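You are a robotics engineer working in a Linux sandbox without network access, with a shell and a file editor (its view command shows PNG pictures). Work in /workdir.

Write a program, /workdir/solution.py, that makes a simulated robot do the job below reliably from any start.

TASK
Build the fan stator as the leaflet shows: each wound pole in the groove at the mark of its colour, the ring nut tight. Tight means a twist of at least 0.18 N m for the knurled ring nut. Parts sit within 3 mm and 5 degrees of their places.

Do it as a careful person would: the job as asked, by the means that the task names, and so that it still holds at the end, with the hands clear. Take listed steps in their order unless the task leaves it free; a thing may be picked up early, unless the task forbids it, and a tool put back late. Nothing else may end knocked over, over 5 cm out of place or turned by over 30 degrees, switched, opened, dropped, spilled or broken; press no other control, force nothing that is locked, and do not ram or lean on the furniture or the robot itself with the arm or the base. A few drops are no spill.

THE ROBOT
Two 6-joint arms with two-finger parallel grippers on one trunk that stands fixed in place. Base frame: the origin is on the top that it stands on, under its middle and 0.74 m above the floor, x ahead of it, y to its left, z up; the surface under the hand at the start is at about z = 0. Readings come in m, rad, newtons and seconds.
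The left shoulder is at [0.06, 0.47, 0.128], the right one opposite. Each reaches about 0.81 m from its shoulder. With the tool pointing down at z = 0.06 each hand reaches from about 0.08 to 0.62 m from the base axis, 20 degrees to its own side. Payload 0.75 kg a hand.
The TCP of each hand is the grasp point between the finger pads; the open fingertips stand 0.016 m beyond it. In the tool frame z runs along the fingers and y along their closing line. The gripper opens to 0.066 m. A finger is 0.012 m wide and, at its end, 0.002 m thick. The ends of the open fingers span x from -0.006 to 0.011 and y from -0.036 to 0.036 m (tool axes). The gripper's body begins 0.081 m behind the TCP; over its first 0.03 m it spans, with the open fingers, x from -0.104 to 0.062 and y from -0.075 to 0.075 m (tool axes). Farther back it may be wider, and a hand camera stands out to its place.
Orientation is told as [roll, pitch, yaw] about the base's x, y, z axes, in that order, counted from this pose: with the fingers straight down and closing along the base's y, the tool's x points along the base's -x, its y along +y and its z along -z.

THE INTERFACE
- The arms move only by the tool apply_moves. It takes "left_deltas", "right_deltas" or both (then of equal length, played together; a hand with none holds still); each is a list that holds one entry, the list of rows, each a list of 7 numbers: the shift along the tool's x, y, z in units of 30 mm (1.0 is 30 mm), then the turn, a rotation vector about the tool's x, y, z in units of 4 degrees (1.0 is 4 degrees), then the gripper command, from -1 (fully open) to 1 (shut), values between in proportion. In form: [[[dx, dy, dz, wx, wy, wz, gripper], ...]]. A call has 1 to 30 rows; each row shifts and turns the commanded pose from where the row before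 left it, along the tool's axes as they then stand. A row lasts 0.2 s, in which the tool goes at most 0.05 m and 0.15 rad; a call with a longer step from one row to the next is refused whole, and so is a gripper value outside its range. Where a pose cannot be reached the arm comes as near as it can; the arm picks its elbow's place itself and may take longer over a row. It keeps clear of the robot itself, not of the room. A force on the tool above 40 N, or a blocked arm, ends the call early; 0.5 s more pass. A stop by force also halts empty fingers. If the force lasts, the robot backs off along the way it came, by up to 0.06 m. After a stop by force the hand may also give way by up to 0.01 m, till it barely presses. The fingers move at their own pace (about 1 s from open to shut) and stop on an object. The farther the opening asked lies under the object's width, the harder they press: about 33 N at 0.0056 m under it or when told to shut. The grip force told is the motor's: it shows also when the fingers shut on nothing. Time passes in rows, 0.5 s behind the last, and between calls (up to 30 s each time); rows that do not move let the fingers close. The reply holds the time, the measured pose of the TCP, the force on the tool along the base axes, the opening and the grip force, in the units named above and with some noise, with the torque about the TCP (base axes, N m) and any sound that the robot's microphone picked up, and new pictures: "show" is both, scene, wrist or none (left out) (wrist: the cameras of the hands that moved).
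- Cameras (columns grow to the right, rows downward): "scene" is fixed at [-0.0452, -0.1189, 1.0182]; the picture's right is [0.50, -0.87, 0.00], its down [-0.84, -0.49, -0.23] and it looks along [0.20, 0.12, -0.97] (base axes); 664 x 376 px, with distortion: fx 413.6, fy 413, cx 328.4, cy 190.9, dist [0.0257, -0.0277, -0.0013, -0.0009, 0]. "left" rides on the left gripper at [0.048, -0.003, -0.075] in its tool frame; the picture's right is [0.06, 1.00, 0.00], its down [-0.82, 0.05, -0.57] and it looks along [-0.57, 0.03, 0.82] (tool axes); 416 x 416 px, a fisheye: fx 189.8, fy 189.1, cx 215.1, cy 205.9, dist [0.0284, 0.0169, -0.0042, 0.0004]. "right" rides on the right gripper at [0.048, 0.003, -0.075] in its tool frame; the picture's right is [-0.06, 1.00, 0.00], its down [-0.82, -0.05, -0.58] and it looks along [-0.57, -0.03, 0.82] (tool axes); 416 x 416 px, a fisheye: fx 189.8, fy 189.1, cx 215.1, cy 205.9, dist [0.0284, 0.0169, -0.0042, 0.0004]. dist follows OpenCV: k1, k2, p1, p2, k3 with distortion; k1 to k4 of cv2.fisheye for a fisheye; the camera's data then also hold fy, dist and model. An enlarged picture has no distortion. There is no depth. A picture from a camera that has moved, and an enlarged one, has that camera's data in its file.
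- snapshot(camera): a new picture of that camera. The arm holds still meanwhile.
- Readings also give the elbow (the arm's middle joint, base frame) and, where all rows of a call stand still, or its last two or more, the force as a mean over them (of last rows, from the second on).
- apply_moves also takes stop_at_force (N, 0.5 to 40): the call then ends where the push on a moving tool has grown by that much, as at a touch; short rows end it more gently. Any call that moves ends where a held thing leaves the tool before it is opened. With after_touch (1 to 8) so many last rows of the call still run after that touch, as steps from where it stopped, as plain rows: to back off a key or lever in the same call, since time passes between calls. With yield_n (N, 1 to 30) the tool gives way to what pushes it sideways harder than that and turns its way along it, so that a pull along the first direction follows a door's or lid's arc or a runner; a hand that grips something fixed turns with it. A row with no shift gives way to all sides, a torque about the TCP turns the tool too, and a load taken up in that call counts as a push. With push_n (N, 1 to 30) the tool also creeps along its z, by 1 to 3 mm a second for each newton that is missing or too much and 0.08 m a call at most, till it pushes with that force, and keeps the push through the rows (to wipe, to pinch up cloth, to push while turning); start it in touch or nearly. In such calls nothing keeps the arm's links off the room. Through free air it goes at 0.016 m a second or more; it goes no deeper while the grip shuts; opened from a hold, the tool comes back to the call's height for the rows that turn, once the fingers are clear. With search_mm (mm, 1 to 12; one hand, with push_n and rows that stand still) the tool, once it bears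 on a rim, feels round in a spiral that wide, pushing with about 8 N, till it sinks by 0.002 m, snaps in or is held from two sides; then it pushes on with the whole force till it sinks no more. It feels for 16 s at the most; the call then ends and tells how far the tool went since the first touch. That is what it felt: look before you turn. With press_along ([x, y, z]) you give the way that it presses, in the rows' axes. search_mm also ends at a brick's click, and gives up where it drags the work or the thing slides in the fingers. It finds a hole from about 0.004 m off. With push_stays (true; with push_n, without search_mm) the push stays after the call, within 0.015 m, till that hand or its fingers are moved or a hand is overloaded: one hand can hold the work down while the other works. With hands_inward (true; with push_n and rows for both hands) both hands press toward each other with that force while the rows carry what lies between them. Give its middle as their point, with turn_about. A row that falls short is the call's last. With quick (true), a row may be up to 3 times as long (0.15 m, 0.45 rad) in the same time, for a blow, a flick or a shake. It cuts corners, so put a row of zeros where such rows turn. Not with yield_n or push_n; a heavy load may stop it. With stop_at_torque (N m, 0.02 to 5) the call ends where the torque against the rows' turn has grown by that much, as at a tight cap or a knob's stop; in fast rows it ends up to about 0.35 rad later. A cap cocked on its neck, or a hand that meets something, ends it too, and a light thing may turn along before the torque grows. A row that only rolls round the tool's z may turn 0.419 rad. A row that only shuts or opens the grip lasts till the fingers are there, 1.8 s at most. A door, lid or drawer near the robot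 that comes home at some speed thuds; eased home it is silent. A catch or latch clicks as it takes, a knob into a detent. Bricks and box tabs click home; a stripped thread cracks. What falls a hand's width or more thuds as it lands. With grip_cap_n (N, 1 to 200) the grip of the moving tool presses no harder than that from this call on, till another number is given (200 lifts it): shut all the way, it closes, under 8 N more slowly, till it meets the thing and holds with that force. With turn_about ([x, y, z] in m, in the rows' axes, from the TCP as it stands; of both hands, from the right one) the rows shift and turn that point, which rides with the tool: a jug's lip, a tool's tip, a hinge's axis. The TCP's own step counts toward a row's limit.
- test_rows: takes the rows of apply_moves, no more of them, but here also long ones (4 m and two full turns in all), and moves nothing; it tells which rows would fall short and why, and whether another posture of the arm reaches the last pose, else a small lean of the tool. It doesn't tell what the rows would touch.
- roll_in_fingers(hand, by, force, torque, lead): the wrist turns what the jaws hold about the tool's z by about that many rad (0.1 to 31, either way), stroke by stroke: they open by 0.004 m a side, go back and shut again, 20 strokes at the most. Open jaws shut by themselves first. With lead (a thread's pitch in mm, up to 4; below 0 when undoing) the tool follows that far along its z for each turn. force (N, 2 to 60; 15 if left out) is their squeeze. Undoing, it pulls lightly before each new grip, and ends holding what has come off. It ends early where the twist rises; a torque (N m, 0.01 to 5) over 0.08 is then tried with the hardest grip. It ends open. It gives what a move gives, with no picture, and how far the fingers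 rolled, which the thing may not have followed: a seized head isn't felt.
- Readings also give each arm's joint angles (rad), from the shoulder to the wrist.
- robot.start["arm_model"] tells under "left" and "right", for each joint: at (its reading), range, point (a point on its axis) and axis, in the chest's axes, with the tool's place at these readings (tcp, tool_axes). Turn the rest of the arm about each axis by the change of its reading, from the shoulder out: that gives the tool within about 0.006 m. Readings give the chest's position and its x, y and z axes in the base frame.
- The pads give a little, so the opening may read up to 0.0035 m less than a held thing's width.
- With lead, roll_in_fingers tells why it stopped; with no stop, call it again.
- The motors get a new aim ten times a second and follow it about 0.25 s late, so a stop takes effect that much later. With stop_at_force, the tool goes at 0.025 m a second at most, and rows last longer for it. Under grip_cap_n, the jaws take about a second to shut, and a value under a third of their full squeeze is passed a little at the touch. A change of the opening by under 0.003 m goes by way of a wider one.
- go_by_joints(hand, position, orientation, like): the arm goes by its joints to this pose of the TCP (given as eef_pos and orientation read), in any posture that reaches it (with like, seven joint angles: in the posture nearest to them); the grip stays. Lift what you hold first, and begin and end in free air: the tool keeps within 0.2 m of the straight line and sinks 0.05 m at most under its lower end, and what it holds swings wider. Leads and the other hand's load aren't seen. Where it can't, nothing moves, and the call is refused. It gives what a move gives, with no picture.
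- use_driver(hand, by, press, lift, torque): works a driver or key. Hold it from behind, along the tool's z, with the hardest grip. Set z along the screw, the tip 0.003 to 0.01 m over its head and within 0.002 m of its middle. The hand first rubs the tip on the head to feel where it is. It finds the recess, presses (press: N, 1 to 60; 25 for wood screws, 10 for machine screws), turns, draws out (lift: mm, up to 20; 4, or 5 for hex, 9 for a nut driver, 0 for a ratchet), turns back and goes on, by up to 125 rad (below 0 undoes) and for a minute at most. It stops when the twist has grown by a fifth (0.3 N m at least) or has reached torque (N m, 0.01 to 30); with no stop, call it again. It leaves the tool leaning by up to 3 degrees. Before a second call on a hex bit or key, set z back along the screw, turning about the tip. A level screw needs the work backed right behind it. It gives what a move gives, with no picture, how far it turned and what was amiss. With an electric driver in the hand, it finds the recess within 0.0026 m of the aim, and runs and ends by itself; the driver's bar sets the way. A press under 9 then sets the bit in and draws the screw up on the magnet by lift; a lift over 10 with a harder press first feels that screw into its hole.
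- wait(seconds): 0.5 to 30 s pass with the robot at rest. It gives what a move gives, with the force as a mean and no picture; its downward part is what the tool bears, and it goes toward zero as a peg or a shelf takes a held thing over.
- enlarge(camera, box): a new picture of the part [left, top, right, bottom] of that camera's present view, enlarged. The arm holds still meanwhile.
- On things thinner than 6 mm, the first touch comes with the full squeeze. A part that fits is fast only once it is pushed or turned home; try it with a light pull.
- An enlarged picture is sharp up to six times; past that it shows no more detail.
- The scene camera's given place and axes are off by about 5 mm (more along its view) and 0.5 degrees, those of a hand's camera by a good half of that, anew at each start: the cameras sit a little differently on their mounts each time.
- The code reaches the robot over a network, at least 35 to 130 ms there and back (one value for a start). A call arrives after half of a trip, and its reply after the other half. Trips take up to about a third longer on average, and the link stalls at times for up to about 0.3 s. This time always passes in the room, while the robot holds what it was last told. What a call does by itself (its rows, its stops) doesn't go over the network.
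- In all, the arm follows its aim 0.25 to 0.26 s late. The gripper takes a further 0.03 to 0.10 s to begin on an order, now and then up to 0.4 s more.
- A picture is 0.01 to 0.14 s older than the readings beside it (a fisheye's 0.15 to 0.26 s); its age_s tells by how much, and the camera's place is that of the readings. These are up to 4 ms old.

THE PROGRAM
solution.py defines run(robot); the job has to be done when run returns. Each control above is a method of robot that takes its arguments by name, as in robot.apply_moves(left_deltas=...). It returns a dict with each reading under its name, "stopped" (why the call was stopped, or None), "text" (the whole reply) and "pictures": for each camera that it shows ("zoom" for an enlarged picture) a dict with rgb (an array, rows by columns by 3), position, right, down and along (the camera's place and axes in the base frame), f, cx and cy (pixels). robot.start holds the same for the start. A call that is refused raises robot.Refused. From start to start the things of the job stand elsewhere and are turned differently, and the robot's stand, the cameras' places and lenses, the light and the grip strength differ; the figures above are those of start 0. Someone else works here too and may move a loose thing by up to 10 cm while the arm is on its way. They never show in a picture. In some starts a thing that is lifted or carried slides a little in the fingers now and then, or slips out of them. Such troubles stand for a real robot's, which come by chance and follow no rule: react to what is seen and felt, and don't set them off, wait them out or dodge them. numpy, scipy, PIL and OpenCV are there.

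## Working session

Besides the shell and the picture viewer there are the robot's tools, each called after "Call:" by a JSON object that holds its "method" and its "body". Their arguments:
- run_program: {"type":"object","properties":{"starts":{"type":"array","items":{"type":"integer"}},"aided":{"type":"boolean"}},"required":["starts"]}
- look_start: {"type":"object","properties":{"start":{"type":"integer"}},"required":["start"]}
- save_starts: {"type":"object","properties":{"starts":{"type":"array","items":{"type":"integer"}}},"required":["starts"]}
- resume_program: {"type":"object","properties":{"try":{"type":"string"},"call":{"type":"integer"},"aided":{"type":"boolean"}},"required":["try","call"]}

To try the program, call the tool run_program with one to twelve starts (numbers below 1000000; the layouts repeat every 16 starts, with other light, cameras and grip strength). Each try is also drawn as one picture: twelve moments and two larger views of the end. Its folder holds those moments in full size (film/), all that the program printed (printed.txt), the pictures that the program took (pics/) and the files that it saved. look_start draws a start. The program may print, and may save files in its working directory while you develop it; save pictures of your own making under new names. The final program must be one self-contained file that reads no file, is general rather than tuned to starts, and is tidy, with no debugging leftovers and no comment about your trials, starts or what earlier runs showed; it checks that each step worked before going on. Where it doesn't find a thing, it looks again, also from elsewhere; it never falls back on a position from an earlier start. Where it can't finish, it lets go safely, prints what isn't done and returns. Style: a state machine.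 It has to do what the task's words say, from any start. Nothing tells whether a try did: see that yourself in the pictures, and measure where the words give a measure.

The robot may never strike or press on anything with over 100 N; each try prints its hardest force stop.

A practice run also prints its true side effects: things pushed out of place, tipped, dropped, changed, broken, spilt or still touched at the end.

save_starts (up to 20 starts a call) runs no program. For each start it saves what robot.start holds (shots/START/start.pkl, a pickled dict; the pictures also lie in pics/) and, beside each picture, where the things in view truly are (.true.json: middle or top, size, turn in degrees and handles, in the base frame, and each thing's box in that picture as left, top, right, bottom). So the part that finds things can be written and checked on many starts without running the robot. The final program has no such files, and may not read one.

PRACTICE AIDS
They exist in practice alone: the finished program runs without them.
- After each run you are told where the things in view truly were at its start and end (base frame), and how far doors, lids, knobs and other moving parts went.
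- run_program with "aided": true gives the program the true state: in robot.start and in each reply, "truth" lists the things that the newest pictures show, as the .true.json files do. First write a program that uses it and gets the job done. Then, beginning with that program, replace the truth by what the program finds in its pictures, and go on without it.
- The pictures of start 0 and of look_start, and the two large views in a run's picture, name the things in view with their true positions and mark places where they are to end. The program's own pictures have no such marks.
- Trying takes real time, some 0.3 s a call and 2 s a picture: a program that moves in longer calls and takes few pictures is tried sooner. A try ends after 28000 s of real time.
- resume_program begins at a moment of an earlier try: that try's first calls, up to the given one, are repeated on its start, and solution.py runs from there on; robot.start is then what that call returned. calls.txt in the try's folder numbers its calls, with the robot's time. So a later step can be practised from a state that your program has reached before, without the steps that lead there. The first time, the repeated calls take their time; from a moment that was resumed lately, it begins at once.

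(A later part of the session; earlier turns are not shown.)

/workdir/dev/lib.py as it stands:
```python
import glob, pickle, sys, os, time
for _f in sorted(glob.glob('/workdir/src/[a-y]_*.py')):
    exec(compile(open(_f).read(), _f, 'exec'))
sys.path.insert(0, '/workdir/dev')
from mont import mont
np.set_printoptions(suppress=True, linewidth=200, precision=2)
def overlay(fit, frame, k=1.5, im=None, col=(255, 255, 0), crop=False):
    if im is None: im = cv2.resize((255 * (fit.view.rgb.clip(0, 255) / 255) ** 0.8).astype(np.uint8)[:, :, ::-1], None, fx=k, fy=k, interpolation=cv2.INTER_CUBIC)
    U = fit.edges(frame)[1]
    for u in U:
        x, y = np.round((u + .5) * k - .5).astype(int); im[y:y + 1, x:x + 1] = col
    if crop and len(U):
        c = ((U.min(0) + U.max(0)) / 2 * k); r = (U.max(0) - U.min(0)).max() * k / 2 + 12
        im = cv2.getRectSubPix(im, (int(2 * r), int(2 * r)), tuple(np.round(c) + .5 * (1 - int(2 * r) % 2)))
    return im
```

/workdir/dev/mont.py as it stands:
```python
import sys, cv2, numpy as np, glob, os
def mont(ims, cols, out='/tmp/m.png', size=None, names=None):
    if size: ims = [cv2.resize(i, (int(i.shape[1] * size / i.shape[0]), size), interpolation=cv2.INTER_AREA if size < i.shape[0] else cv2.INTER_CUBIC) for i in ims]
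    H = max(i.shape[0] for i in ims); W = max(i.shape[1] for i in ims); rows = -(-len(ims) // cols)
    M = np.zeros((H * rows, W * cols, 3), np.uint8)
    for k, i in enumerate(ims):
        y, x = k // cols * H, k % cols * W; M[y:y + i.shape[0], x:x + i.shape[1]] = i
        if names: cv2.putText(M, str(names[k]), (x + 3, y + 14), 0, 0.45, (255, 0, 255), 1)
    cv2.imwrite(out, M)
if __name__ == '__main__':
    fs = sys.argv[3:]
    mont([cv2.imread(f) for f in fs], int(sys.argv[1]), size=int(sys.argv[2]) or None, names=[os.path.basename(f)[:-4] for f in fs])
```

Call:
{"method": "run_program", "body": {"starts": [0,2,3,4,7,9], "aided": true}}

```text
start 0: the program ran to its end; ended at 516 s after 340 calls; force stops 0; side effects: none; picture: runs/029_start0/film.png
truly, at the start (base frame, m): red wound pole middle [0.272, 0.266, 0.031], turned 179.0 degrees; yellow wound pole middle [0.098, 0.335, 0.012], turned 88.0 degrees; blue wound pole middle [0.146, -0.185, 0.031], turned -11.0 degrees; red wound pole middle [0.175, 0.122, 0.023], turned -91.0 degrees; yellow wound pole middle [0.228, -0.345, 0.023], turned -160.0 degrees; blue wound pole middle [0.27, 0.354, 0.031], turned 3.0 degrees; red wound pole middle [0.112, -0.08, 0.019], turned -129.0 degrees; yellow wound pole middle [0.283, 0.128, 0.015], turned 3.0 degrees; blue wound pole middle [0.22, 0.239, 0.031], turned 9.0 degrees; connection ring middle [0.282, -0.102, 0.013], turned -109.0 degrees; knurled ring nut middle [0.287, -0.289, 0.013], turned -158.0 degrees; stator leaflet middle [0.48, 0.044, 0.133], turned -88.0 degrees; stator hub stand middle [0.22, 0.04, 0.034], turned -90.0 degrees; ring board middle [0.232, -0.181, 0.004], turned -92.0 degrees; pole board middle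 [0.228, 0.264, 0.004], turned -87.0 degrees
truly, at the end (base frame, m): red wound pole middle [0.239, 0.006, 0.041], turned -61.0 degrees; yellow wound pole middle [0.098, 0.335, 0.012], turned 88.0 degrees; blue wound pole middle [0.146, -0.185, 0.031], turned -11.0 degrees; red wound pole middle [0.181, 0.04, 0.041], turned 180.0 degrees; yellow wound pole middle [0.19, 0.015, 0.041], turned -140.0 degrees; blue wound pole middle [0.27, 0.354, 0.031], turned 3.0 degrees; red wound pole middle [0.24, 0.074, 0.041], turned 60.0 degrees; yellow wound pole middle [0.283, 0.128, 0.015], turned 3.0 degrees; blue wound pole middle [0.22, 0.239, 0.031], turned 9.0 degrees; connection ring middle [0.282, -0.102, 0.013], turned -109.0 degrees; knurled ring nut middle [0.287, -0.289, 0.013], turned -158.0 degrees; pole board middle [0.228, 0.264, 0.004], turned -87.0 degrees; flux tin middle [0.54, -0.54, 0.018], turned -78.0 degrees; grease tin middle [0.61, -0.46, 0.03], turned -78.0 degrees; ring board middle [0.232, -0.181, 0.004], turned -92.0 degrees; stator leaflet middle [0.48, 0.044, 0.133], turned -88.0 degrees
An arm was held up: stopped in row 9 (right hand): the held thing left the tool; the commanded pose is now the measured one
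The red pole has slipped out of the fingers.
An arm was held up: the arm fell short
An arm was held up: the arm fell short
An arm was held up: the arm fell short
An arm was held up: the arm fell short
An arm was held up: the arm fell short
An arm was held up: the arm fell short
Not done, because a yellow pole could not be brought to the hub. Still to fit: yellow pole, yellow pole, blue pole, blue pole, blue pole, connection ring, ring nut - the nut is not tight.

start 2: the program ran to its end; ended at 785 s after 568 calls; force stops 0; side effects: none; picture: runs/029_start2/film.png
truly, at the start (base frame, m): red wound pole middle [0.207, 0.312, 0.031], turned -87.0 degrees; yellow wound pole middle [0.032, 0.337, 0.023], turned 40.0 degrees; blue wound pole middle [0.123, -0.154, 0.023], turned 100.0 degrees; red wound pole middle [0.101, 0.198, 0.019], turned -116.0 degrees; yellow wound pole middle [0.172, -0.257, 0.031], turned 168.0 degrees; blue wound pole middle [0.308, 0.418, 0.023], turned 78.0 degrees; red wound pole middle [0.069, 0.103, 0.023], turned -116.0 degrees; yellow wound pole middle [0.248, 0.25, 0.031], turned -83.0 degrees; blue wound pole middle [0.1, 0.277, 0.023], turned -162.0 degrees; connection ring middle [0.259, -0.184, 0.013], turned -85.0 degrees; knurled ring nut middle [0.255, -0.254, 0.015], turned -100.0 degrees; stator leaflet middle [0.481, 0.055, 0.133], turned -86.0 degrees; stator hub stand middle [0.22, 0.04, 0.034], turned -90.0 degrees; flux tin middle [0.54, -0.54, 0.018], turned -78.0 degrees; pole board middle [0.22, 0.255, 0.004], turned -90.0 degrees; grease tin middle [0.61, -0.46, 0.03], turned -78.0 degrees
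truly, at the end (base frame, m): red wound pole middle [0.239, 0.002, 0.041], turned -59.0 degrees; yellow wound pole middle [0.213, 0.076, 0.041], turned 96.0 degrees; blue wound pole middle [0.188, 0.062, 0.041], turned 140.0 degrees; red wound pole middle [0.239, 0.07, 0.041], turned 56.0 degrees; yellow wound pole middle [0.255, 0.023, 0.041], turned -20.0 degrees; blue wound pole middle [0.256, 0.05, 0.041], turned 19.0 degrees; red wound pole middle [0.179, 0.037, 0.041], turned 180.0 degrees; yellow wound pole middle [0.188, 0.011, 0.041], turned -140.0 degrees; blue wound pole middle [0.211, -0.003, 0.041], turned -100.0 degrees; connection ring middle [0.218, 0.037, 0.048], turned -85.0 degrees; knurled ring nut middle [0.218, 0.037, 0.059], turned 76.0 degrees; pole board middle [0.22, 0.255, 0.004], turned -90.0 degrees; flux tin middle [0.54, -0.54, 0.018], turned -78.0 degrees; ring board middle [0.226, -0.2, 0.004], turned -100.0 degrees; grease tin middle [0.61, -0.46, 0.03], turned -78.0 degrees; varnish tin middle [0.59, 0.57, 0.06], turned -78.0 degrees
Not done: a yellow pole does not show on its seat.
Not done: a red pole does not show on its seat.
Not done: a yellow pole does not show on its seat.
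Not done: a blue pole does not show on its seat.
Not done: a blue pole does not show on its seat.
Not done: a yellow pole does not show on its seat.
Not done: a blue pole does not show on its seat.
Not done: a ring nut does not show on its seat.
Not done: a red pole does not show on its seat.

start 3: the program ran to its end; ended at 1221 s after 848 calls; force stops 0; side effects: none; picture: runs/029_start3/film.png
truly, at the start (base frame, m): red wound pole middle [0.286, 0.217, 0.031], turned 76.0 degrees; yellow wound pole middle [0.157, 0.277, 0.012], turned -74.0 degrees; blue wound pole middle [0.058, -0.14, 0.023], turned -64.0 degrees; red wound pole middle [0.135, 0.093, 0.023], turned 158.0 degrees; yellow wound pole middle [0.037, -0.315, 0.023], turned 52.0 degrees; blue wound pole middle [0.274, 0.32, 0.031], turned 131.0 degrees; red wound pole middle [0.233, -0.216, 0.031], turned -118.0 degrees; yellow wound pole middle [0.3, 0.124, 0.031], turned 45.0 degrees; blue wound pole middle [0.146, 0.173, 0.023], turned -58.0 degrees; connection ring middle [0.32, -0.223, 0.013], turned 140.0 degrees; knurled ring nut middle [0.208, -0.393, 0.007], turned -149.0 degrees; varnish tin middle [0.64, 0.52, 0.06], turned -78.0 degrees; pole board middle [0.281, 0.224, 0.004], turned -97.0 degrees; ring board middle [0.27, -0.225, 0.004], turned -90.0 degrees
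truly, at the end (base frame, m): red wound pole middle [0.29, 0.025, 0.041], turned 60.0 degrees; yellow wound pole middle [0.306, -0.024, 0.041], turned -21.0 degrees; blue wound pole middle [0.24, 0.015, 0.041], turned 140.0 degrees; red wound pole middle [0.231, -0.01, 0.041], turned 180.0 degrees; yellow wound pole middle [0.263, 0.029, 0.041], turned 99.0 degrees; blue wound pole middle [0.263, -0.05, 0.041], turned -100.0 degrees; red wound pole middle [0.291, -0.044, 0.041], turned -55.0 degrees; yellow wound pole middle [0.239, -0.036, 0.041], turned -140.0 degrees; blue wound pole middle [0.307, 0.003, 0.041], turned 20.0 degrees; connection ring middle [0.27, -0.011, 0.048], turned -109.0 degrees; knurled ring nut middle [0.275, -0.028, 0.067], turned -169.0 degrees; ring board middle [0.271, -0.225, 0.004], turned -90.0 degrees; pole board middle [0.281, 0.224, 0.004], turned -97.0 degrees; varnish tin middle [0.64, 0.52, 0.06], turned -78.0 degrees; flux tin middle [0.59, -0.59, 0.018], turned -78.0 degrees; grease tin middle [0.66, -0.51, 0.03], turned -78.0 degrees
An arm was held up: stopped in row 11 (right hand): the held thing left the tool; the commanded pose is now the measured one
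The yellow pole has slipped out of the fingers.
An arm was held up: the arm fell short
An arm was held up: stopped in row 18 (right hand): the held thing left the tool; the commanded pose is now the measured one
The ring nut has slipped out of the fingers.
The ring nut does not go down.
Not done, because a ring nut could not be brought to the hub. Still to fit: ring nut - the nut is not tight.

start 4: the program ran to its end; ended at 444 s after 299 calls; force stops 0; side effects: none; picture: runs/029_start4/film.png
truly, at the start (base frame, m): red wound pole middle [0.326, 0.213, 0.031], turned 179.0 degrees; yellow wound pole middle [0.107, 0.282, 0.023], turned 120.0 degrees; blue wound pole middle [0.257, -0.236, 0.031], turned -64.0 degrees; red wound pole middle [0.272, 0.073, 0.018], turned 20.0 degrees; yellow wound pole middle [0.036, -0.177, 0.023], turned -98.0 degrees; blue wound pole middle [0.322, 0.279, 0.031], turned -175.0 degrees; red wound pole middle [0.171, -0.133, 0.012], turned -136.0 degrees; yellow wound pole middle [0.33, 0.148, 0.031], turned -174.0 degrees; blue wound pole middle [0.096, 0.065, 0.023], turned -71.0 degrees; connection ring middle [0.319, -0.165, 0.013], turned -123.0 degrees; knurled ring nut middle [0.299, -0.31, 0.015], turned -29.0 degrees; stator hub stand middle [0.27, -0.01, 0.034], turned -90.0 degrees; stator leaflet middle [0.524, 0.01, 0.133], turned -92.0 degrees; pole board middle [0.282, 0.211, 0.004], turned -87.0 degrees; ring board middle [0.28, -0.235, 0.004], turned -95.0 degrees; flux tin middle [0.59, -0.59, 0.018], turned -78.0 degrees
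truly, at the end (base frame, m): red wound pole middle [0.23, -0.009, 0.041], turned 177.0 degrees; yellow wound pole middle [0.077, 0.335, 0.019], turned -147.0 degrees; blue wound pole middle [0.257, -0.236, 0.031], turned -64.0 degrees; red wound pole middle [0.291, 0.024, 0.041], turned 55.0 degrees; yellow wound pole middle [0.263, 0.03, 0.041], turned 100.0 degrees; blue wound pole middle [0.322, 0.279, 0.031], turned -175.0 degrees; red wound pole middle [0.29, -0.044, 0.041], turned -60.0 degrees; yellow wound pole middle [0.24, -0.035, 0.041], turned -140.0 degrees; blue wound pole middle [0.096, 0.065, 0.023], turned -71.0 degrees; connection ring middle [0.319, -0.165, 0.013], turned -123.0 degrees; knurled ring nut middle [0.299, -0.31, 0.015], turned -29.0 degrees; ring board middle [0.28, -0.235, 0.004], turned -95.0 degrees; pole board middle [0.282, 0.211, 0.004], turned -87.0 degrees; varnish tin middle [0.64, 0.52, 0.06], turned -78.0 degrees; flux tin middle [0.59, -0.59, 0.018], turned -78.0 degrees; grease tin middle [0.66, -0.51, 0.03], turned -78.0 degrees
Not done, because a yellow pole could not be brought to the hub. Still to fit: yellow pole, blue pole, blue pole, blue pole, connection ring, ring nut - the nut is not tight.

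start 7: the program ran to its end; ended at 409 s after 272 calls; force stops 0; side effects: none; picture: runs/029_start7/film.png
truly, at the start (base frame, m): red wound pole middle [0.314, 0.228, 0.031], turned 170.0 degrees; yellow wound pole middle [0.161, 0.328, 0.012], turned -121.0 degrees; blue wound pole middle [0.214, -0.23, 0.031], turned 108.0 degrees; red wound pole middle [0.21, 0.21, 0.031], turned -70.0 degrees; yellow wound pole middle [0.229, -0.398, 0.019], turned 167.0 degrees; blue wound pole middle [0.273, 0.35, 0.026], turned -114.0 degrees; red wound pole middle [0.058, -0.092, 0.023], turned -122.0 degrees; yellow wound pole middle [0.272, 0.166, 0.031], turned 141.0 degrees; blue wound pole middle [0.098, 0.213, 0.023], turned -35.0 degrees; connection ring middle [0.321, -0.186, 0.013], turned 40.0 degrees; knurled ring nut middle [0.311, -0.269, 0.015], turned -87.0 degrees; stator hub stand middle [0.27, -0.01, 0.034], turned -90.0 degrees; stator leaflet middle [0.491, -0.005, 0.133], turned -90.0 degrees; pole board middle [0.269, 0.233, 0.004], turned -96.0 degrees; ring board middle [0.276, -0.255, 0.004], turned -87.0 degrees
truly, at the end (base frame, m): red wound pole middle [0.29, 0.024, 0.041], turned 60.0 degrees; yellow wound pole middle [0.161, 0.328, 0.012], turned -121.0 degrees; blue wound pole middle [0.214, -0.23, 0.031], turned 108.0 degrees; red wound pole middle [0.23, -0.01, 0.041], turned -180.0 degrees; yellow wound pole middle [0.229, -0.398, 0.019], turned 167.0 degrees; blue wound pole middle [0.273, 0.35, 0.026], turned -114.0 degrees; red wound pole middle [0.29, -0.044, 0.041], turned -60.0 degrees; yellow wound pole middle [0.239, -0.036, 0.041], turned -140.0 degrees; blue wound pole middle [0.098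, 0.213, 0.023], turned -35.0 degrees; connection ring middle [0.321, -0.186, 0.013], turned 40.0 degrees; knurled ring nut middle [0.311, -0.269, 0.015], turned -87.0 degrees; ring board middle [0.276, -0.255, 0.004], turned -87.0 degrees; pole board middle [0.269, 0.233, 0.004], turned -96.0 degrees; varnish tin middle [0.64, 0.52, 0.06], turned -78.0 degrees; flux tin middle [0.59, -0.59, 0.018], turned -78.0 degrees; grease tin middle [0.66, -0.51, 0.03], turned -78.0 degrees
An arm was held up: the arm fell short
An arm was held up: the arm fell short
An arm was held up: the arm fell short
An arm was held up: the arm fell short
An arm was held up: the arm fell short
An arm was held up: the arm fell short
An arm was held up: the arm fell short
An arm was held up: the arm fell short
Not done, because the arms are held up again and again. Still to fit: yellow pole, yellow pole, blue pole, blue pole, blue pole, connection ring, ring nut - the nut is not tight.

start 9: the program ran to its end; ended at 412 s after 263 calls; force stops 0; side effects: none; picture: runs/029_start9/film.png
truly, at the start (base frame, m): red wound pole middle [0.283, 0.34, 0.031], turned -109.0 degrees; yellow wound pole middle [0.25, 0.477, 0.023], turned 169.0 degrees; blue wound pole middle [0.105, -0.121, 0.012], turned -61.0 degrees; red wound pole middle [0.172, 0.236, 0.031], turned 175.0 degrees; yellow wound pole middle [0.025, -0.12, 0.023], turned 122.0 degrees; blue wound pole middle [0.375, 0.353, 0.023], turned 147.0 degrees; red wound pole middle [0.202, -0.027, 0.031], turned -69.0 degrees; yellow wound pole middle [0.223, 0.175, 0.025], turned -100.0 degrees; blue wound pole middle [0.171, 0.303, 0.031], turned -179.0 degrees; connection ring middle [0.294,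 -0.097, 0.013], turned -52.0 degrees; knurled ring nut middle [0.274, -0.205, 0.015], turned 23.0 degrees; pole board middle [0.211, 0.303, 0.004], turned -90.0 degrees; ring board middle [0.234, -0.122, 0.004], turned -92.0 degrees; stator leaflet middle [0.48, 0.088, 0.133], turned -86.0 degrees; stator hub stand middle [0.22, 0.09, 0.034], turned -90.0 degrees; varnish tin middle [0.59, 0.62, 0.06], turned -78.0 degrees
truly, at the end (base frame, m): red wound pole middle [0.24, 0.124, 0.041], turned 60.0 degrees; yellow wound pole middle [0.214, 0.129, 0.041], turned 100.0 degrees; blue wound pole middle [0.105, -0.121, 0.012], turned -61.0 degrees; red wound pole middle [0.181, 0.09, 0.041], turned -179.0 degrees; yellow wound pole middle [0.19, 0.065, 0.041], turned -140.0 degrees; blue wound pole middle [0.375, 0.353, 0.023], turned 147.0 degrees; red wound pole middle [0.24, 0.055, 0.041], turned -61.0 degrees; yellow wound pole middle [0.223, 0.175, 0.025], turned -100.0 degrees; blue wound pole middle [0.171, 0.303, 0.031], turned -179.0 degrees; connection ring middle [0.294, -0.097, 0.013], turned -52.0 degrees; knurled ring nut middle [0.274, -0.205, 0.015], turned 23.0 degrees; pole board middle [0.211, 0.303, 0.004], turned -90.0 degrees; varnish tin middle [0.59, 0.62, 0.06], turned -78.0 degrees; ring board middle [0.234, -0.122, 0.004], turned -92.0 degrees; stator leaflet middle [0.48, 0.088, 0.133], turned -86.0 degrees; stator hub stand middle [0.22, 0.09, 0.034], turned -90.0 degrees
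Not done, because a yellow pole could not be brought to the hub. Still to fit: yellow pole, blue pole, blue pole, blue pole, connection ring, ring nut - the nut is not tight.
```

```bash
cd /workdir/runs && grep -n "fell short" 029_start7/log.txt | head -3; n=$(grep -n "fell short" 029_start7/log.txt | head -1 | cut -d: -f1); sed -n "$((n-14)),$((n+14))p" 029_start7/log.txt | cut -c1-330; echo; n=$(grep -n "fell short" 029_start0/log.txt | head -1 | cut -d: -f1); sed -n "$((n-8)),$((n+6))p" 029_start0/log.txt | cut -c1-330; cat ../dev/harness.py ../dev/off.py
```

```text
181:[206 t315] PRINT An arm was held up: the arm fell short
193:[216 t328] PRINT An arm was held up: the arm fell short
203:[224 t339] PRINT An arm was held up: the arm fell short
[193 t292]   MISFIT 0.4 0.5 1.0 [0.8 -0.0] [0.8 -0.7 0.1]
[194 t292]   load yellow pole True [0.42 0.45 0.44 0.27] [240.0 -34.4 41.8] up [0.01 0.01 1.00] true-err [1 2 1] tilt 1 hold [47.7 0.2 29.9] [0.01 0.00 -1.00] 
[194 t292]   MISFIT 0.4 1.3 0.5 [0.8 -0.1] [0.5 -0.2 0.0]
[194 t292] STATE release real 317
[197 t298] STATE check_seat real 320
[198 t298]   track hub True 0.56 [271.6 -9.0 0.2]
[199 t298]   height yellow pole 2.0 0.47 true-err [1 1 2] tilt 0
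[199 t298] STATE choose real 323
[199 t298]   PLAN ('4.0', 'right', 'yellow pole', [229 -397 22], 'up', [-1.0 -0.1 0.0], 'z', [0.7 0.0 -0.7], 'y', [-0 -1 -0], [51 0 34], 'op 26', ('stand', [246 -336 31], [0.0 0.0 1.0])) cpu 1.0
[199 t298] STATE approach real 325
[200 t303]   route right 2 cpu 0.1
[203 t312]   examine right yellow pole OK 1.21 [229 -399 20] ('up', [-1.00 -0.08 -0.01], 'low', [0.9]) true-err [-0 -1 1] tilt 90 cpu 1.0
[204 t312] STATE grasp real 337
[205 t314]   play right {} ["right hand out of reach, approached as far as the arm can: row 2 (row 2: the arm would meet the robot's body; short by 0.005 m and 0.0 rad)"] tool [219.5 -425.3 53.8] op 0.0251 T 0.02
[206 t315] PRINT An arm was held up: the arm fell short
[206 t315] STATE recover real 338
[207 t317] STATE choose real 339
[207 t317]   PLAN ('4.1', 'right', 'yellow pole', [229 -399 20], 'up', [-1.0 -0.1 -0.0], 'z', [0.7 0.0 -0.7], 'y', [-0 -1 -0], [51 0 34], 'op 26', ('stand', [246 -336 31], [0.0 0.0 1.0])) cpu 0.8
[207 t317] STATE approach real 340
[207 t317]   route right 2 cpu 0.0
[209 t320]   examine right yellow pole OK 1.20 [228 -399 20] ('up', [-1.00 -0.08 -0.00], 'low', [0.9]) true-err [-1 -1 1] tilt 90 cpu 1.0
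[210 t320] STATE grasp real 344
[211 t322]   play right {} ["right hand out of reach, approached as far as the arm can: row 3 (row 3: the arm would meet the robot's body; short by 0.009 m and 0.0 rad)"] tool [220.1 -424.2 49.8] op 0.0251 T 0.04
[212 t322]   track yellow pole True 0.48 [228.5 -399.6 20.7] up [-1.00 -0.07 0.00] true-err [-0 -2 2] tilt 90
[214 t326]   play right {} ["right hand out of reach, approached as far as the arm can: row 1 (row 1: the arm would meet the robot's body; short by 0.014 m and 0.017 rad)"] tool [219.3 -405.6 34.1] op 0.0251 T -0.09
[215 t327]   play right {} ["right hand out of reach, approached as far as the arm can: row 1 (row 1: the arm would meet the robot's body; short by 0.024 m and 0.035 rad)"] tool [218.8 -405.5 34.5] op 0.0251 T -0.03
[216 t328] PRINT An arm was held up: the arm fell short
[216 t328] STATE recover real 350
[217 t330] STATE choose real 352

[281 t432]   PLAN ('5.7', 'left', 'yellow pole', [99 339 13], 'up', [0.3 -1.0 0.0], 'z', [0.0 0.9 -0.5], 'y', [-1 0 0], [47 0 40], 'op 22', ('stand', [94 141 23], [0.0 0.0 1.0])) cpu 1.5
[281 t432] STATE approach real 450
[283 t444]   play left {} ["left hand out of reach, approached as far as the arm can: row 26 (row 26: the arm would meet the robot's body; short by 0.004 m and 0.07 rad)"] tool [73.3 336.3 79.8] op 0.0211 T 0.03
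[284 t444]   examine left yellow pole OK 1.22 [97 335 13] ('up', [0.31 -0.95 -0.00], 'low', [1.0]) true-err [-1 0 1] tilt 90 cpu 0.6
[285 t444] STATE grasp real 459
[286 t445]   play left {} ["left hand out of reach, approached as far as the arm can: row 2 (row 2: the arm would meet the robot's body; short by 0.004 m and 0.017 rad)"] tool [76.2 333.9 68.5] op 0.0211 T 0.0
[287 t445]   track yellow pole True 0.43 [97.3 335.0 11.9] up [0.29 -0.96 0.00] true-err [-1 -0 -0] tilt 90
[288 t448]   play left {} ["left hand out of reach, approached as far as the arm can: row 9 (row 9: the arm would meet the robot's body; short by 0.005 m and 0.0 rad)"] tool [87.6 337.8 72.2] op 0.0211 T 0.01
[289 t449] PRINT An arm was held up: the arm fell short
[289 t449] STATE recover real 462
[290 t451] STATE choose real 463
[290 t451]   PLAN ('5.1', 'left', 'yellow pole', [97 335 12], 'up', [0.3 -1.0 0.0], 'z', [0.0 0.9 -0.5], 'y', [-1 0 0], [47 3 36], 'op 22', ('stand', [94 141 23], [0.0 0.0 1.0])) cpu 1.5
[290 t451] STATE approach real 465
[290 t451]   route left 2 cpu 0.0
[291 t454]   play left {} ["left hand out of reach, approached as far as the arm can: row 5 (row 5: the arm would meet the robot's body; short by 0.012 m and 0.035 rad)"] tool [69.5 330.2 76.8] op 0.0211 T 0.0
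"""dev only: logs calls, pickles checkpoints"""
import pickle, time, cv2, numpy as np
class Logged:
    def __init__(s, robot, base=0):
        s.r = robot; s.start = robot.start; s.Refused = robot.Refused; s.log = []; s.f = open('log.txt', 'w'); s.base = base; s.t = robot.start.get('t', 0); s.truth = {}; s.t0 = time.time(); s.note(robot.start)
    def note(s, r):
        if r.get('truth'): s.last_truth = r['truth']
        for t in r.get('truth') or []: s.truth[(t['name'], tuple(t['centre']))] = t
    def p(s, *a): print('[%d t%.0f]' % (s.n, s.t), *a, file=s.f, flush=True)
    @property
    def n(s): return s.base + len(s.log)
    def __getattr__(s, name):
        if name.startswith('_') or name in ('r', 'last_truth'): raise AttributeError(name)
        def call(**k):
            t = time.time(); r = getattr(s.r, name)(**k); s.t = r.get('t', s.t); s.note(r)
            s.log.append((name, k, r, time.time() - t)); return r
        return call
    def save(s): pickle.dump((s.start, s.log), open('log.pkl', 'wb'))
def save_view(view, name): cv2.imwrite(name + '.png', (255 * (view.rgb.clip(0, 255) / 255) ** 0.8).astype(np.uint8)[:, :, ::-1])
from lib import *
import lib
def load(path):
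    n, job, name = pickle.load(open(path, 'rb'))
    if job.planner: job.planner.grasps = all_grasps()
    return job
def why(bench, arm, q, opening=WIDEST, but=None, floor=0.):
    upper, fore, tcp = arm.links(q); tool = tcp @ shift(arm.tips); local, room = hand_points(opening); hand = apply(tool, local)
    elbow = arm.shoulder + upper @ UPPER_ARM
    pts = np.vstack([hand, arm.shoulder + ELBOW_POINTS @ upper.T, elbow + np.linspace(0.06, 0.26, 5)[:, None] * fore[:, 2]]); room = np.r_[room, np.full(len(ELBOW_POINTS), 8 * MM), np.full(5, .022)]
    names = {id(v): k for k, v in vars(lib).items() if isinstance(v, Shape)}
    out = [(names[id(s)], s.gap(apply(inverse(f), pts)) - room) for s, f in bench.obstacles(but)] + [('floor', bench.floor_gap(pts - floor * Z) - room)]
    out += [('ownfore', rod_gap(np.where((local[:,2:]>-.17),hand,9), elbow, elbow + .22 * fore[:, 2], .022)), ('ownupper', rod_gap(hand, arm.shoulder, elbow, .045))]
    out = sorted((round(g.min() * 1e3, 1), n, tuple((local[g.argmin()] * 1e3).round().astype(int).tolist()) if g.argmin() < len(local) else 'arm') for n, g in out)[:2]
    return round(bench.clearance(arm, q[None], opening, but, floor=floor)[0] * 1e3, 1), [(float(a), b, c) for a, b, c in out]
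```

```bash
cd /workdir/runs && grep -h "out of reach" 029_start*/log.txt | sed 's/.*(row [0-9]*: //; s/;.*tool/ /; s/op.*//' | sort | uniq | awk '{print}' | cut -c1-90 | head -40; echo; tail -32 029_start4/log.txt | cut -c1-250
```

```text
the arm would meet the robot's body  [196.5 -400.8 47.9] 
the arm would meet the robot's body  [203.9 -396.4 43.7] 
the arm would meet the robot's body  [218.8 -405.5 34.5] 
the arm would meet the robot's body  [219.3 -405.6 34.1] 
the arm would meet the robot's body  [219.3 -408.5 34.8] 
the arm would meet the robot's body  [219.5 -425.3 53.8] 
the arm would meet the robot's body  [219.5 -426.9 54.1] 
the arm would meet the robot's body  [219.9 -426.3 54.1] 
the arm would meet the robot's body  [220.1 -424.2 49.8] 
the arm would meet the robot's body  [220.2 -424.6 54.2] 
the arm would meet the robot's body  [220.3 -406.7 38.9] 
the arm would meet the robot's body  [220.5 -404.1 40.3] 
the arm would meet the robot's body  [220.5 -425.4 53.3] 
the arm would meet the robot's body  [220.5 -425.6 51.6] 
the arm would meet the robot's body  [221.8 -426.1 42.7] 
the arm would meet the robot's body  [223.4 -412.3 30.3] 
the arm would meet the robot's body  [68.0 327.6 62.6] 
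the arm would meet the robot's body  [69.5 330.2 76.8] 
the arm would meet the robot's body  [69.8 338.5 89.1] 
the arm would meet the robot's body  [71.0 341.0 88.8] 
the arm would meet the robot's body  [71.6 341.2 87.0] 
the arm would meet the robot's body  [72.5 328.0 62.5] 
the arm would meet the robot's body  [72.5 335.9 88.3] 
the arm would meet the robot's body  [72.8 334.6 80.3] 
the arm would meet the robot's body  [73.3 336.3 79.8] 
the arm would meet the robot's body  [73.6 334.1 82.0] 
the arm would meet the robot's body  [73.8 343.2 87.4] 
the arm would meet the robot's body  [74.2 343.4 88.6] 
the arm would meet the robot's body  [76.2 333.9 68.5] 
the arm would meet the robot's body  [77.0 345.9 87.0] 
the arm would meet the robot's body  [77.1 347.8 87.8] 
the arm would meet the robot's body  [87.6 337.8 72.2] 

[275 t413]   track yellow pole True 0.57 [110.2 280.3 21.9] up [-0.00 -0.00 1.00] true-err [3 -2 -1] tilt 0
[276 t415]   close_in err [0.5 0.7 0.3] [0.1 0.2 -0.2]
[277 t416]   play left {'grip_cap_n': 200} [] tool [104.9 291.0 32.1] op 0.0 T -0.02
[280 t420] STATE choose real 433
[280 t420]   PLAN ('3.9', 'left', 'yellow pole', [110 280 22], 'up', [-0.0 -0.0 1.0], 'z', [0.5 0.0 -0.9], 'y', [-0 -1 -0], [50 0 33], 'op 26', 'seat') cpu 0.2
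[280 t420] STATE approach real 434
[282 t421]   examine left yellow pole no 0.00 [110 280 22]  true-err [33 -55 3] tilt 90 cpu 0.0
[283 t421]   track yellow pole False 0.00 [110.2 280.3 21.9] up [-0.00 -0.00 1.00] true-err [33 -55 3] tilt 90
[285 t421]   examine left yellow pole OK 1.04 [79 334 21] ('up', [-1.00 0.07 -0.01], 'low', [1.9]) true-err [2 -1 2] tilt 90 cpu 0.3
[285 t421] STATE choose real 437
[285 t421]   PLAN None cpu 0.9
[287 t424]   examine left yellow pole OK 1.09 [78 336 24] ('up', [-1.00 0.07 0.00], 'low', [5.0]) true-err [1 1 5] tilt 90 cpu 0.6
[288 t424]   PLAN None cpu 0.9
[288 t424]   PLAN None cpu 0.3
[288 t424] STATE choose real 443
[288 t424]   PLAN None cpu 1.0
[290 t428]   examine left yellow pole OK 1.06 [79 334 21] ('up', [-1.00 0.07 -0.01], 'low', [2.3]) true-err [2 -1 2] tilt 90 cpu 0.6
[291 t428]   PLAN None cpu 0.8
[291 t428]   PLAN None cpu 0.2
[291 t428] STATE choose real 449
[291 t428]   PLAN None cpu 0.7
[293 t433]   examine left yellow pole OK 1.12 [78 333 22] ('up', [-1.00 0.06 -0.01], 'low', [2.7]) true-err [1 -2 3] tilt 90 cpu 0.5
[294 t433]   PLAN None cpu 0.9
[294 t433]   PLAN None cpu 0.3
[294 t433] STATE choose real 456
[294 t433]   PLAN None cpu 0.8
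[296 t438]   examine left yellow pole OK 1.04 [79 333 21] ('up', [-1.00 0.07 -0.01], 'low', [1.5]) true-err [2 -2 2] tilt 90 cpu 0.5
[297 t438]   PLAN None cpu 1.0
[297 t438]   PLAN None cpu 0.3
[297 t438] STATE choose real 462
[299 t444] PRINT Not done, because a yellow pole could not be brought to the hub. Still to fit: yellow pole, blue pole, blue pole, blue pole, connection ring, ring nut - the nut is not tight.
[299 t444] END real 465
```

```bash
cd /workdir/runs && tail -24 029_start9/log.txt | cut -c1-250; echo; grep -n -A40 "STATE inspect" 029_start2/log.txt | cut -c1-150 | head -50
```

```text
[248 t364]   height yellow pole 1.2 0.46 true-err [4 2 1] tilt 0
[248 t364] STATE choose real 394
[248 t364]   PLAN None cpu 3.6
[251 t376]   examine left yellow pole OK 0.97 [228 175 27] ('up', [-0.87 0.07 0.49], 'low', [1.1]) true-err [5 -0 2] tilt 60 cpu 0.9
[252 t376]   PLAN None cpu 2.8
[252 t376]   PLAN None cpu 1.2
[252 t376] STATE choose real 411
[252 t376]   PLAN None cpu 2.9
[254 t385]   examine left yellow pole OK 0.95 [229 175 27] ('up', [-0.87 0.07 0.49], 'low', [1.6]) true-err [6 0 2] tilt 60 cpu 0.9
[255 t385]   PLAN None cpu 2.5
[255 t385]   PLAN None cpu 1.2
[255 t385] STATE choose real 424
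[255 t385]   PLAN None cpu 2.6
[257 t395]   examine left yellow pole OK 0.97 [229 175 26] ('up', [-0.87 0.07 0.49], 'low', [0.4]) true-err [6 0 1] tilt 60 cpu 0.5
[258 t395]   PLAN None cpu 2.9
[258 t395]   PLAN None cpu 1.1
[258 t395] STATE choose real 438
[258 t395]   PLAN None cpu 2.6
[260 t404]   examine left yellow pole OK 0.96 [229 175 27] ('up', [-0.87 0.07 0.49], 'low', [1.1]) true-err [6 0 2] tilt 60 cpu 1.0
[261 t404]   PLAN None cpu 2.4
[261 t404]   PLAN None cpu 0.8
[261 t404] STATE choose real 451
[263 t412] PRINT Not done, because a yellow pole could not be brought to the hub. Still to fit: yellow pole, blue pole, blue pole, blue pole, connection ring, ring nut - the nut is not tight.
[263 t412] END real 455

503:[530 t761] STATE inspect real 911
504-[532 t763]   track hub True 0.66 [221.6 40.9 1.1]
505-[533 t763]   height yellow pole None 0.15 true-err [4 7 1] tilt 0
506-[534 t763]   height connection ring 0.2 0.57 true-err [2 3 1] tilt 0
507-[535 t763]   height red pole None 0.15 true-err [4 6 1] tilt 0
508-[536 t763]   height red pole None 0.12 true-err [0 6 1] tilt 0
509-[537 t763]   height yellow pole None 0.15 true-err [4 3 1] tilt 0
510-[538 t763]   height blue pole None 0.14 true-err [2 7 1] tilt 0
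511-[539 t763]   height blue pole None 0.14 true-err [6 5 1] tilt 0
512-[540 t763]   height yellow pole None 0.06 true-err [-1 3 1] tilt 0
513-[541 t763]   height blue pole None 0.17 true-err [2 3 1] tilt 0
514-[542 t763]   height ring nut 4.3 0.43 true-err [3 4 6] tilt 0
515-[543 t763]   height red pole None 0.16 true-err [3 2 1] tilt 0
516-[545 t769]   track hub True 0.75 [220.9 40.5 0.5]
517-[546 t769]   height yellow pole None 0.11 true-err [4 6 0] tilt 0
518-[547 t769]   height red pole None 0.16 true-err [3 5 0] tilt 0
519-[548 t769]   height red pole None 0.12 true-err [-0 6 0] tilt 0
520-[549 t769]   height yellow pole None 0.15 true-err [4 2 0] tilt 0
521-[550 t769]   height blue pole None 0.13 true-err [1 6 0] tilt 0
522-[551 t769]   height blue pole None 0.14 true-err [5 4 0] tilt 0
523-[552 t769]   height yellow pole None 0.09 true-err [-1 3 0] tilt 0
524-[553 t769]   height blue pole None 0.19 true-err [1 2 0] tilt 0
525-[554 t769]   height ring nut 5.7 0.46 true-err [3 3 7] tilt 0
526-[555 t769]   height red pole None 0.13 true-err [2 1 0] tilt 0
527-[557 t777]   track hub True 0.49 [220.1 40.5 0.9]
528-[558 t777]   height yellow pole None 0.20 true-err [3 6 1] tilt 0
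529-[559 t777]   height red pole -1.6 0.32 true-err [2 5 -1] tilt 0
530-[560 t777]   height red pole None 0.15 true-err [-1 6 1] tilt 0
531-[561 t777]   height yellow pole None 0.18 true-err [3 2 1] tilt 0
532-[562 t777]   height blue pole None 0.17 true-err [1 6 1] tilt 0
533-[563 t777]   height blue pole None 0.17 true-err [5 4 1] tilt 0
534-[564 t777]   height yellow pole None 0.07 true-err [-2 3 1] tilt 0
535-[565 t777]   height blue pole None 0.12 true-err [0 2 1] tilt 0
536-[566 t777]   height ring nut 4.5 0.27 true-err [2 4 6] tilt 0
537-[567 t777]   height red pole None 0.10 true-err [2 1 1] tilt 0
538-[568 t785] PRINT Not done: a yellow pole does not show on its seat.
539-[568 t785] PRINT Not done: a red pole does not show on its seat.
540-[568 t785] PRINT Not done: a yellow pole does not show on its seat.
541-[568 t785] PRINT Not done: a blue pole does not show on its seat.
542-[568 t785] PRINT Not done: a blue pole does not show on its seat.
543-[568 t785] PRINT Not done: a yellow pole does not show on its seat.
```

```bash
cd /workdir/runs && grep -n -B9 -A2 "^\[276 " 029_start4/log.txt | cut -c1-250; ls 029_start4/z27* 029_start4/z28[0-5]*; cd ../dev; python mont.py 4 416 ../runs/029_start4/z27[2-9]* ../runs/029_start4/z28[0-5]* ../runs/029_start2/z532* ../runs/029_start2/z533* ../runs/029_start2/z535* ../runs/029_start2/z542*
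```

```text
251-[267 t403] STATE check_seat real 420
252-[268 t403]   track hub True 0.58 [272.9 -12.3 1.6]
253-[269 t403]   height yellow pole 2.3 0.47 true-err [2 -3 3] tilt 0
254-[269 t403] STATE choose real 422
255-[269 t403]   PLAN ('2.4', 'left', 'yellow pole', [110 281 22], 'up', [0.0 -0.0 1.0], 'z', [0.5 0.0 -0.9], 'y', [-0 -1 -0], [50 0 33], 'op 26', 'seat') cpu 0.2
256-[269 t403] STATE approach real 422
257-[272 t410]   examine left yellow pole OK 1.13 [107 281 22] ('up', [0.01 -0.01 1.00], 'low', [-0.9]) true-err [0 -1 -1] tilt 0 cpu 0.6
258-[273 t410] STATE grasp real 427
259-[275 t413]   track yellow pole True 0.57 [110.2 280.3 21.9] up [-0.00 -0.00 1.00] true-err [3 -2 -1] tilt 0
260:[276 t415]   close_in err [0.5 0.7 0.3] [0.1 0.2 -0.2]
261-[277 t416]   play left {'grip_cap_n': 200} [] tool [104.9 291.0 32.1] op 0.0 T -0.02
262-[280 t420] STATE choose real 433
029_start4/z272_ex.jpg
029_start4/z275_tr.jpg
029_start4/z283_tr.jpg
029_start4/z285_ex.jpg
```

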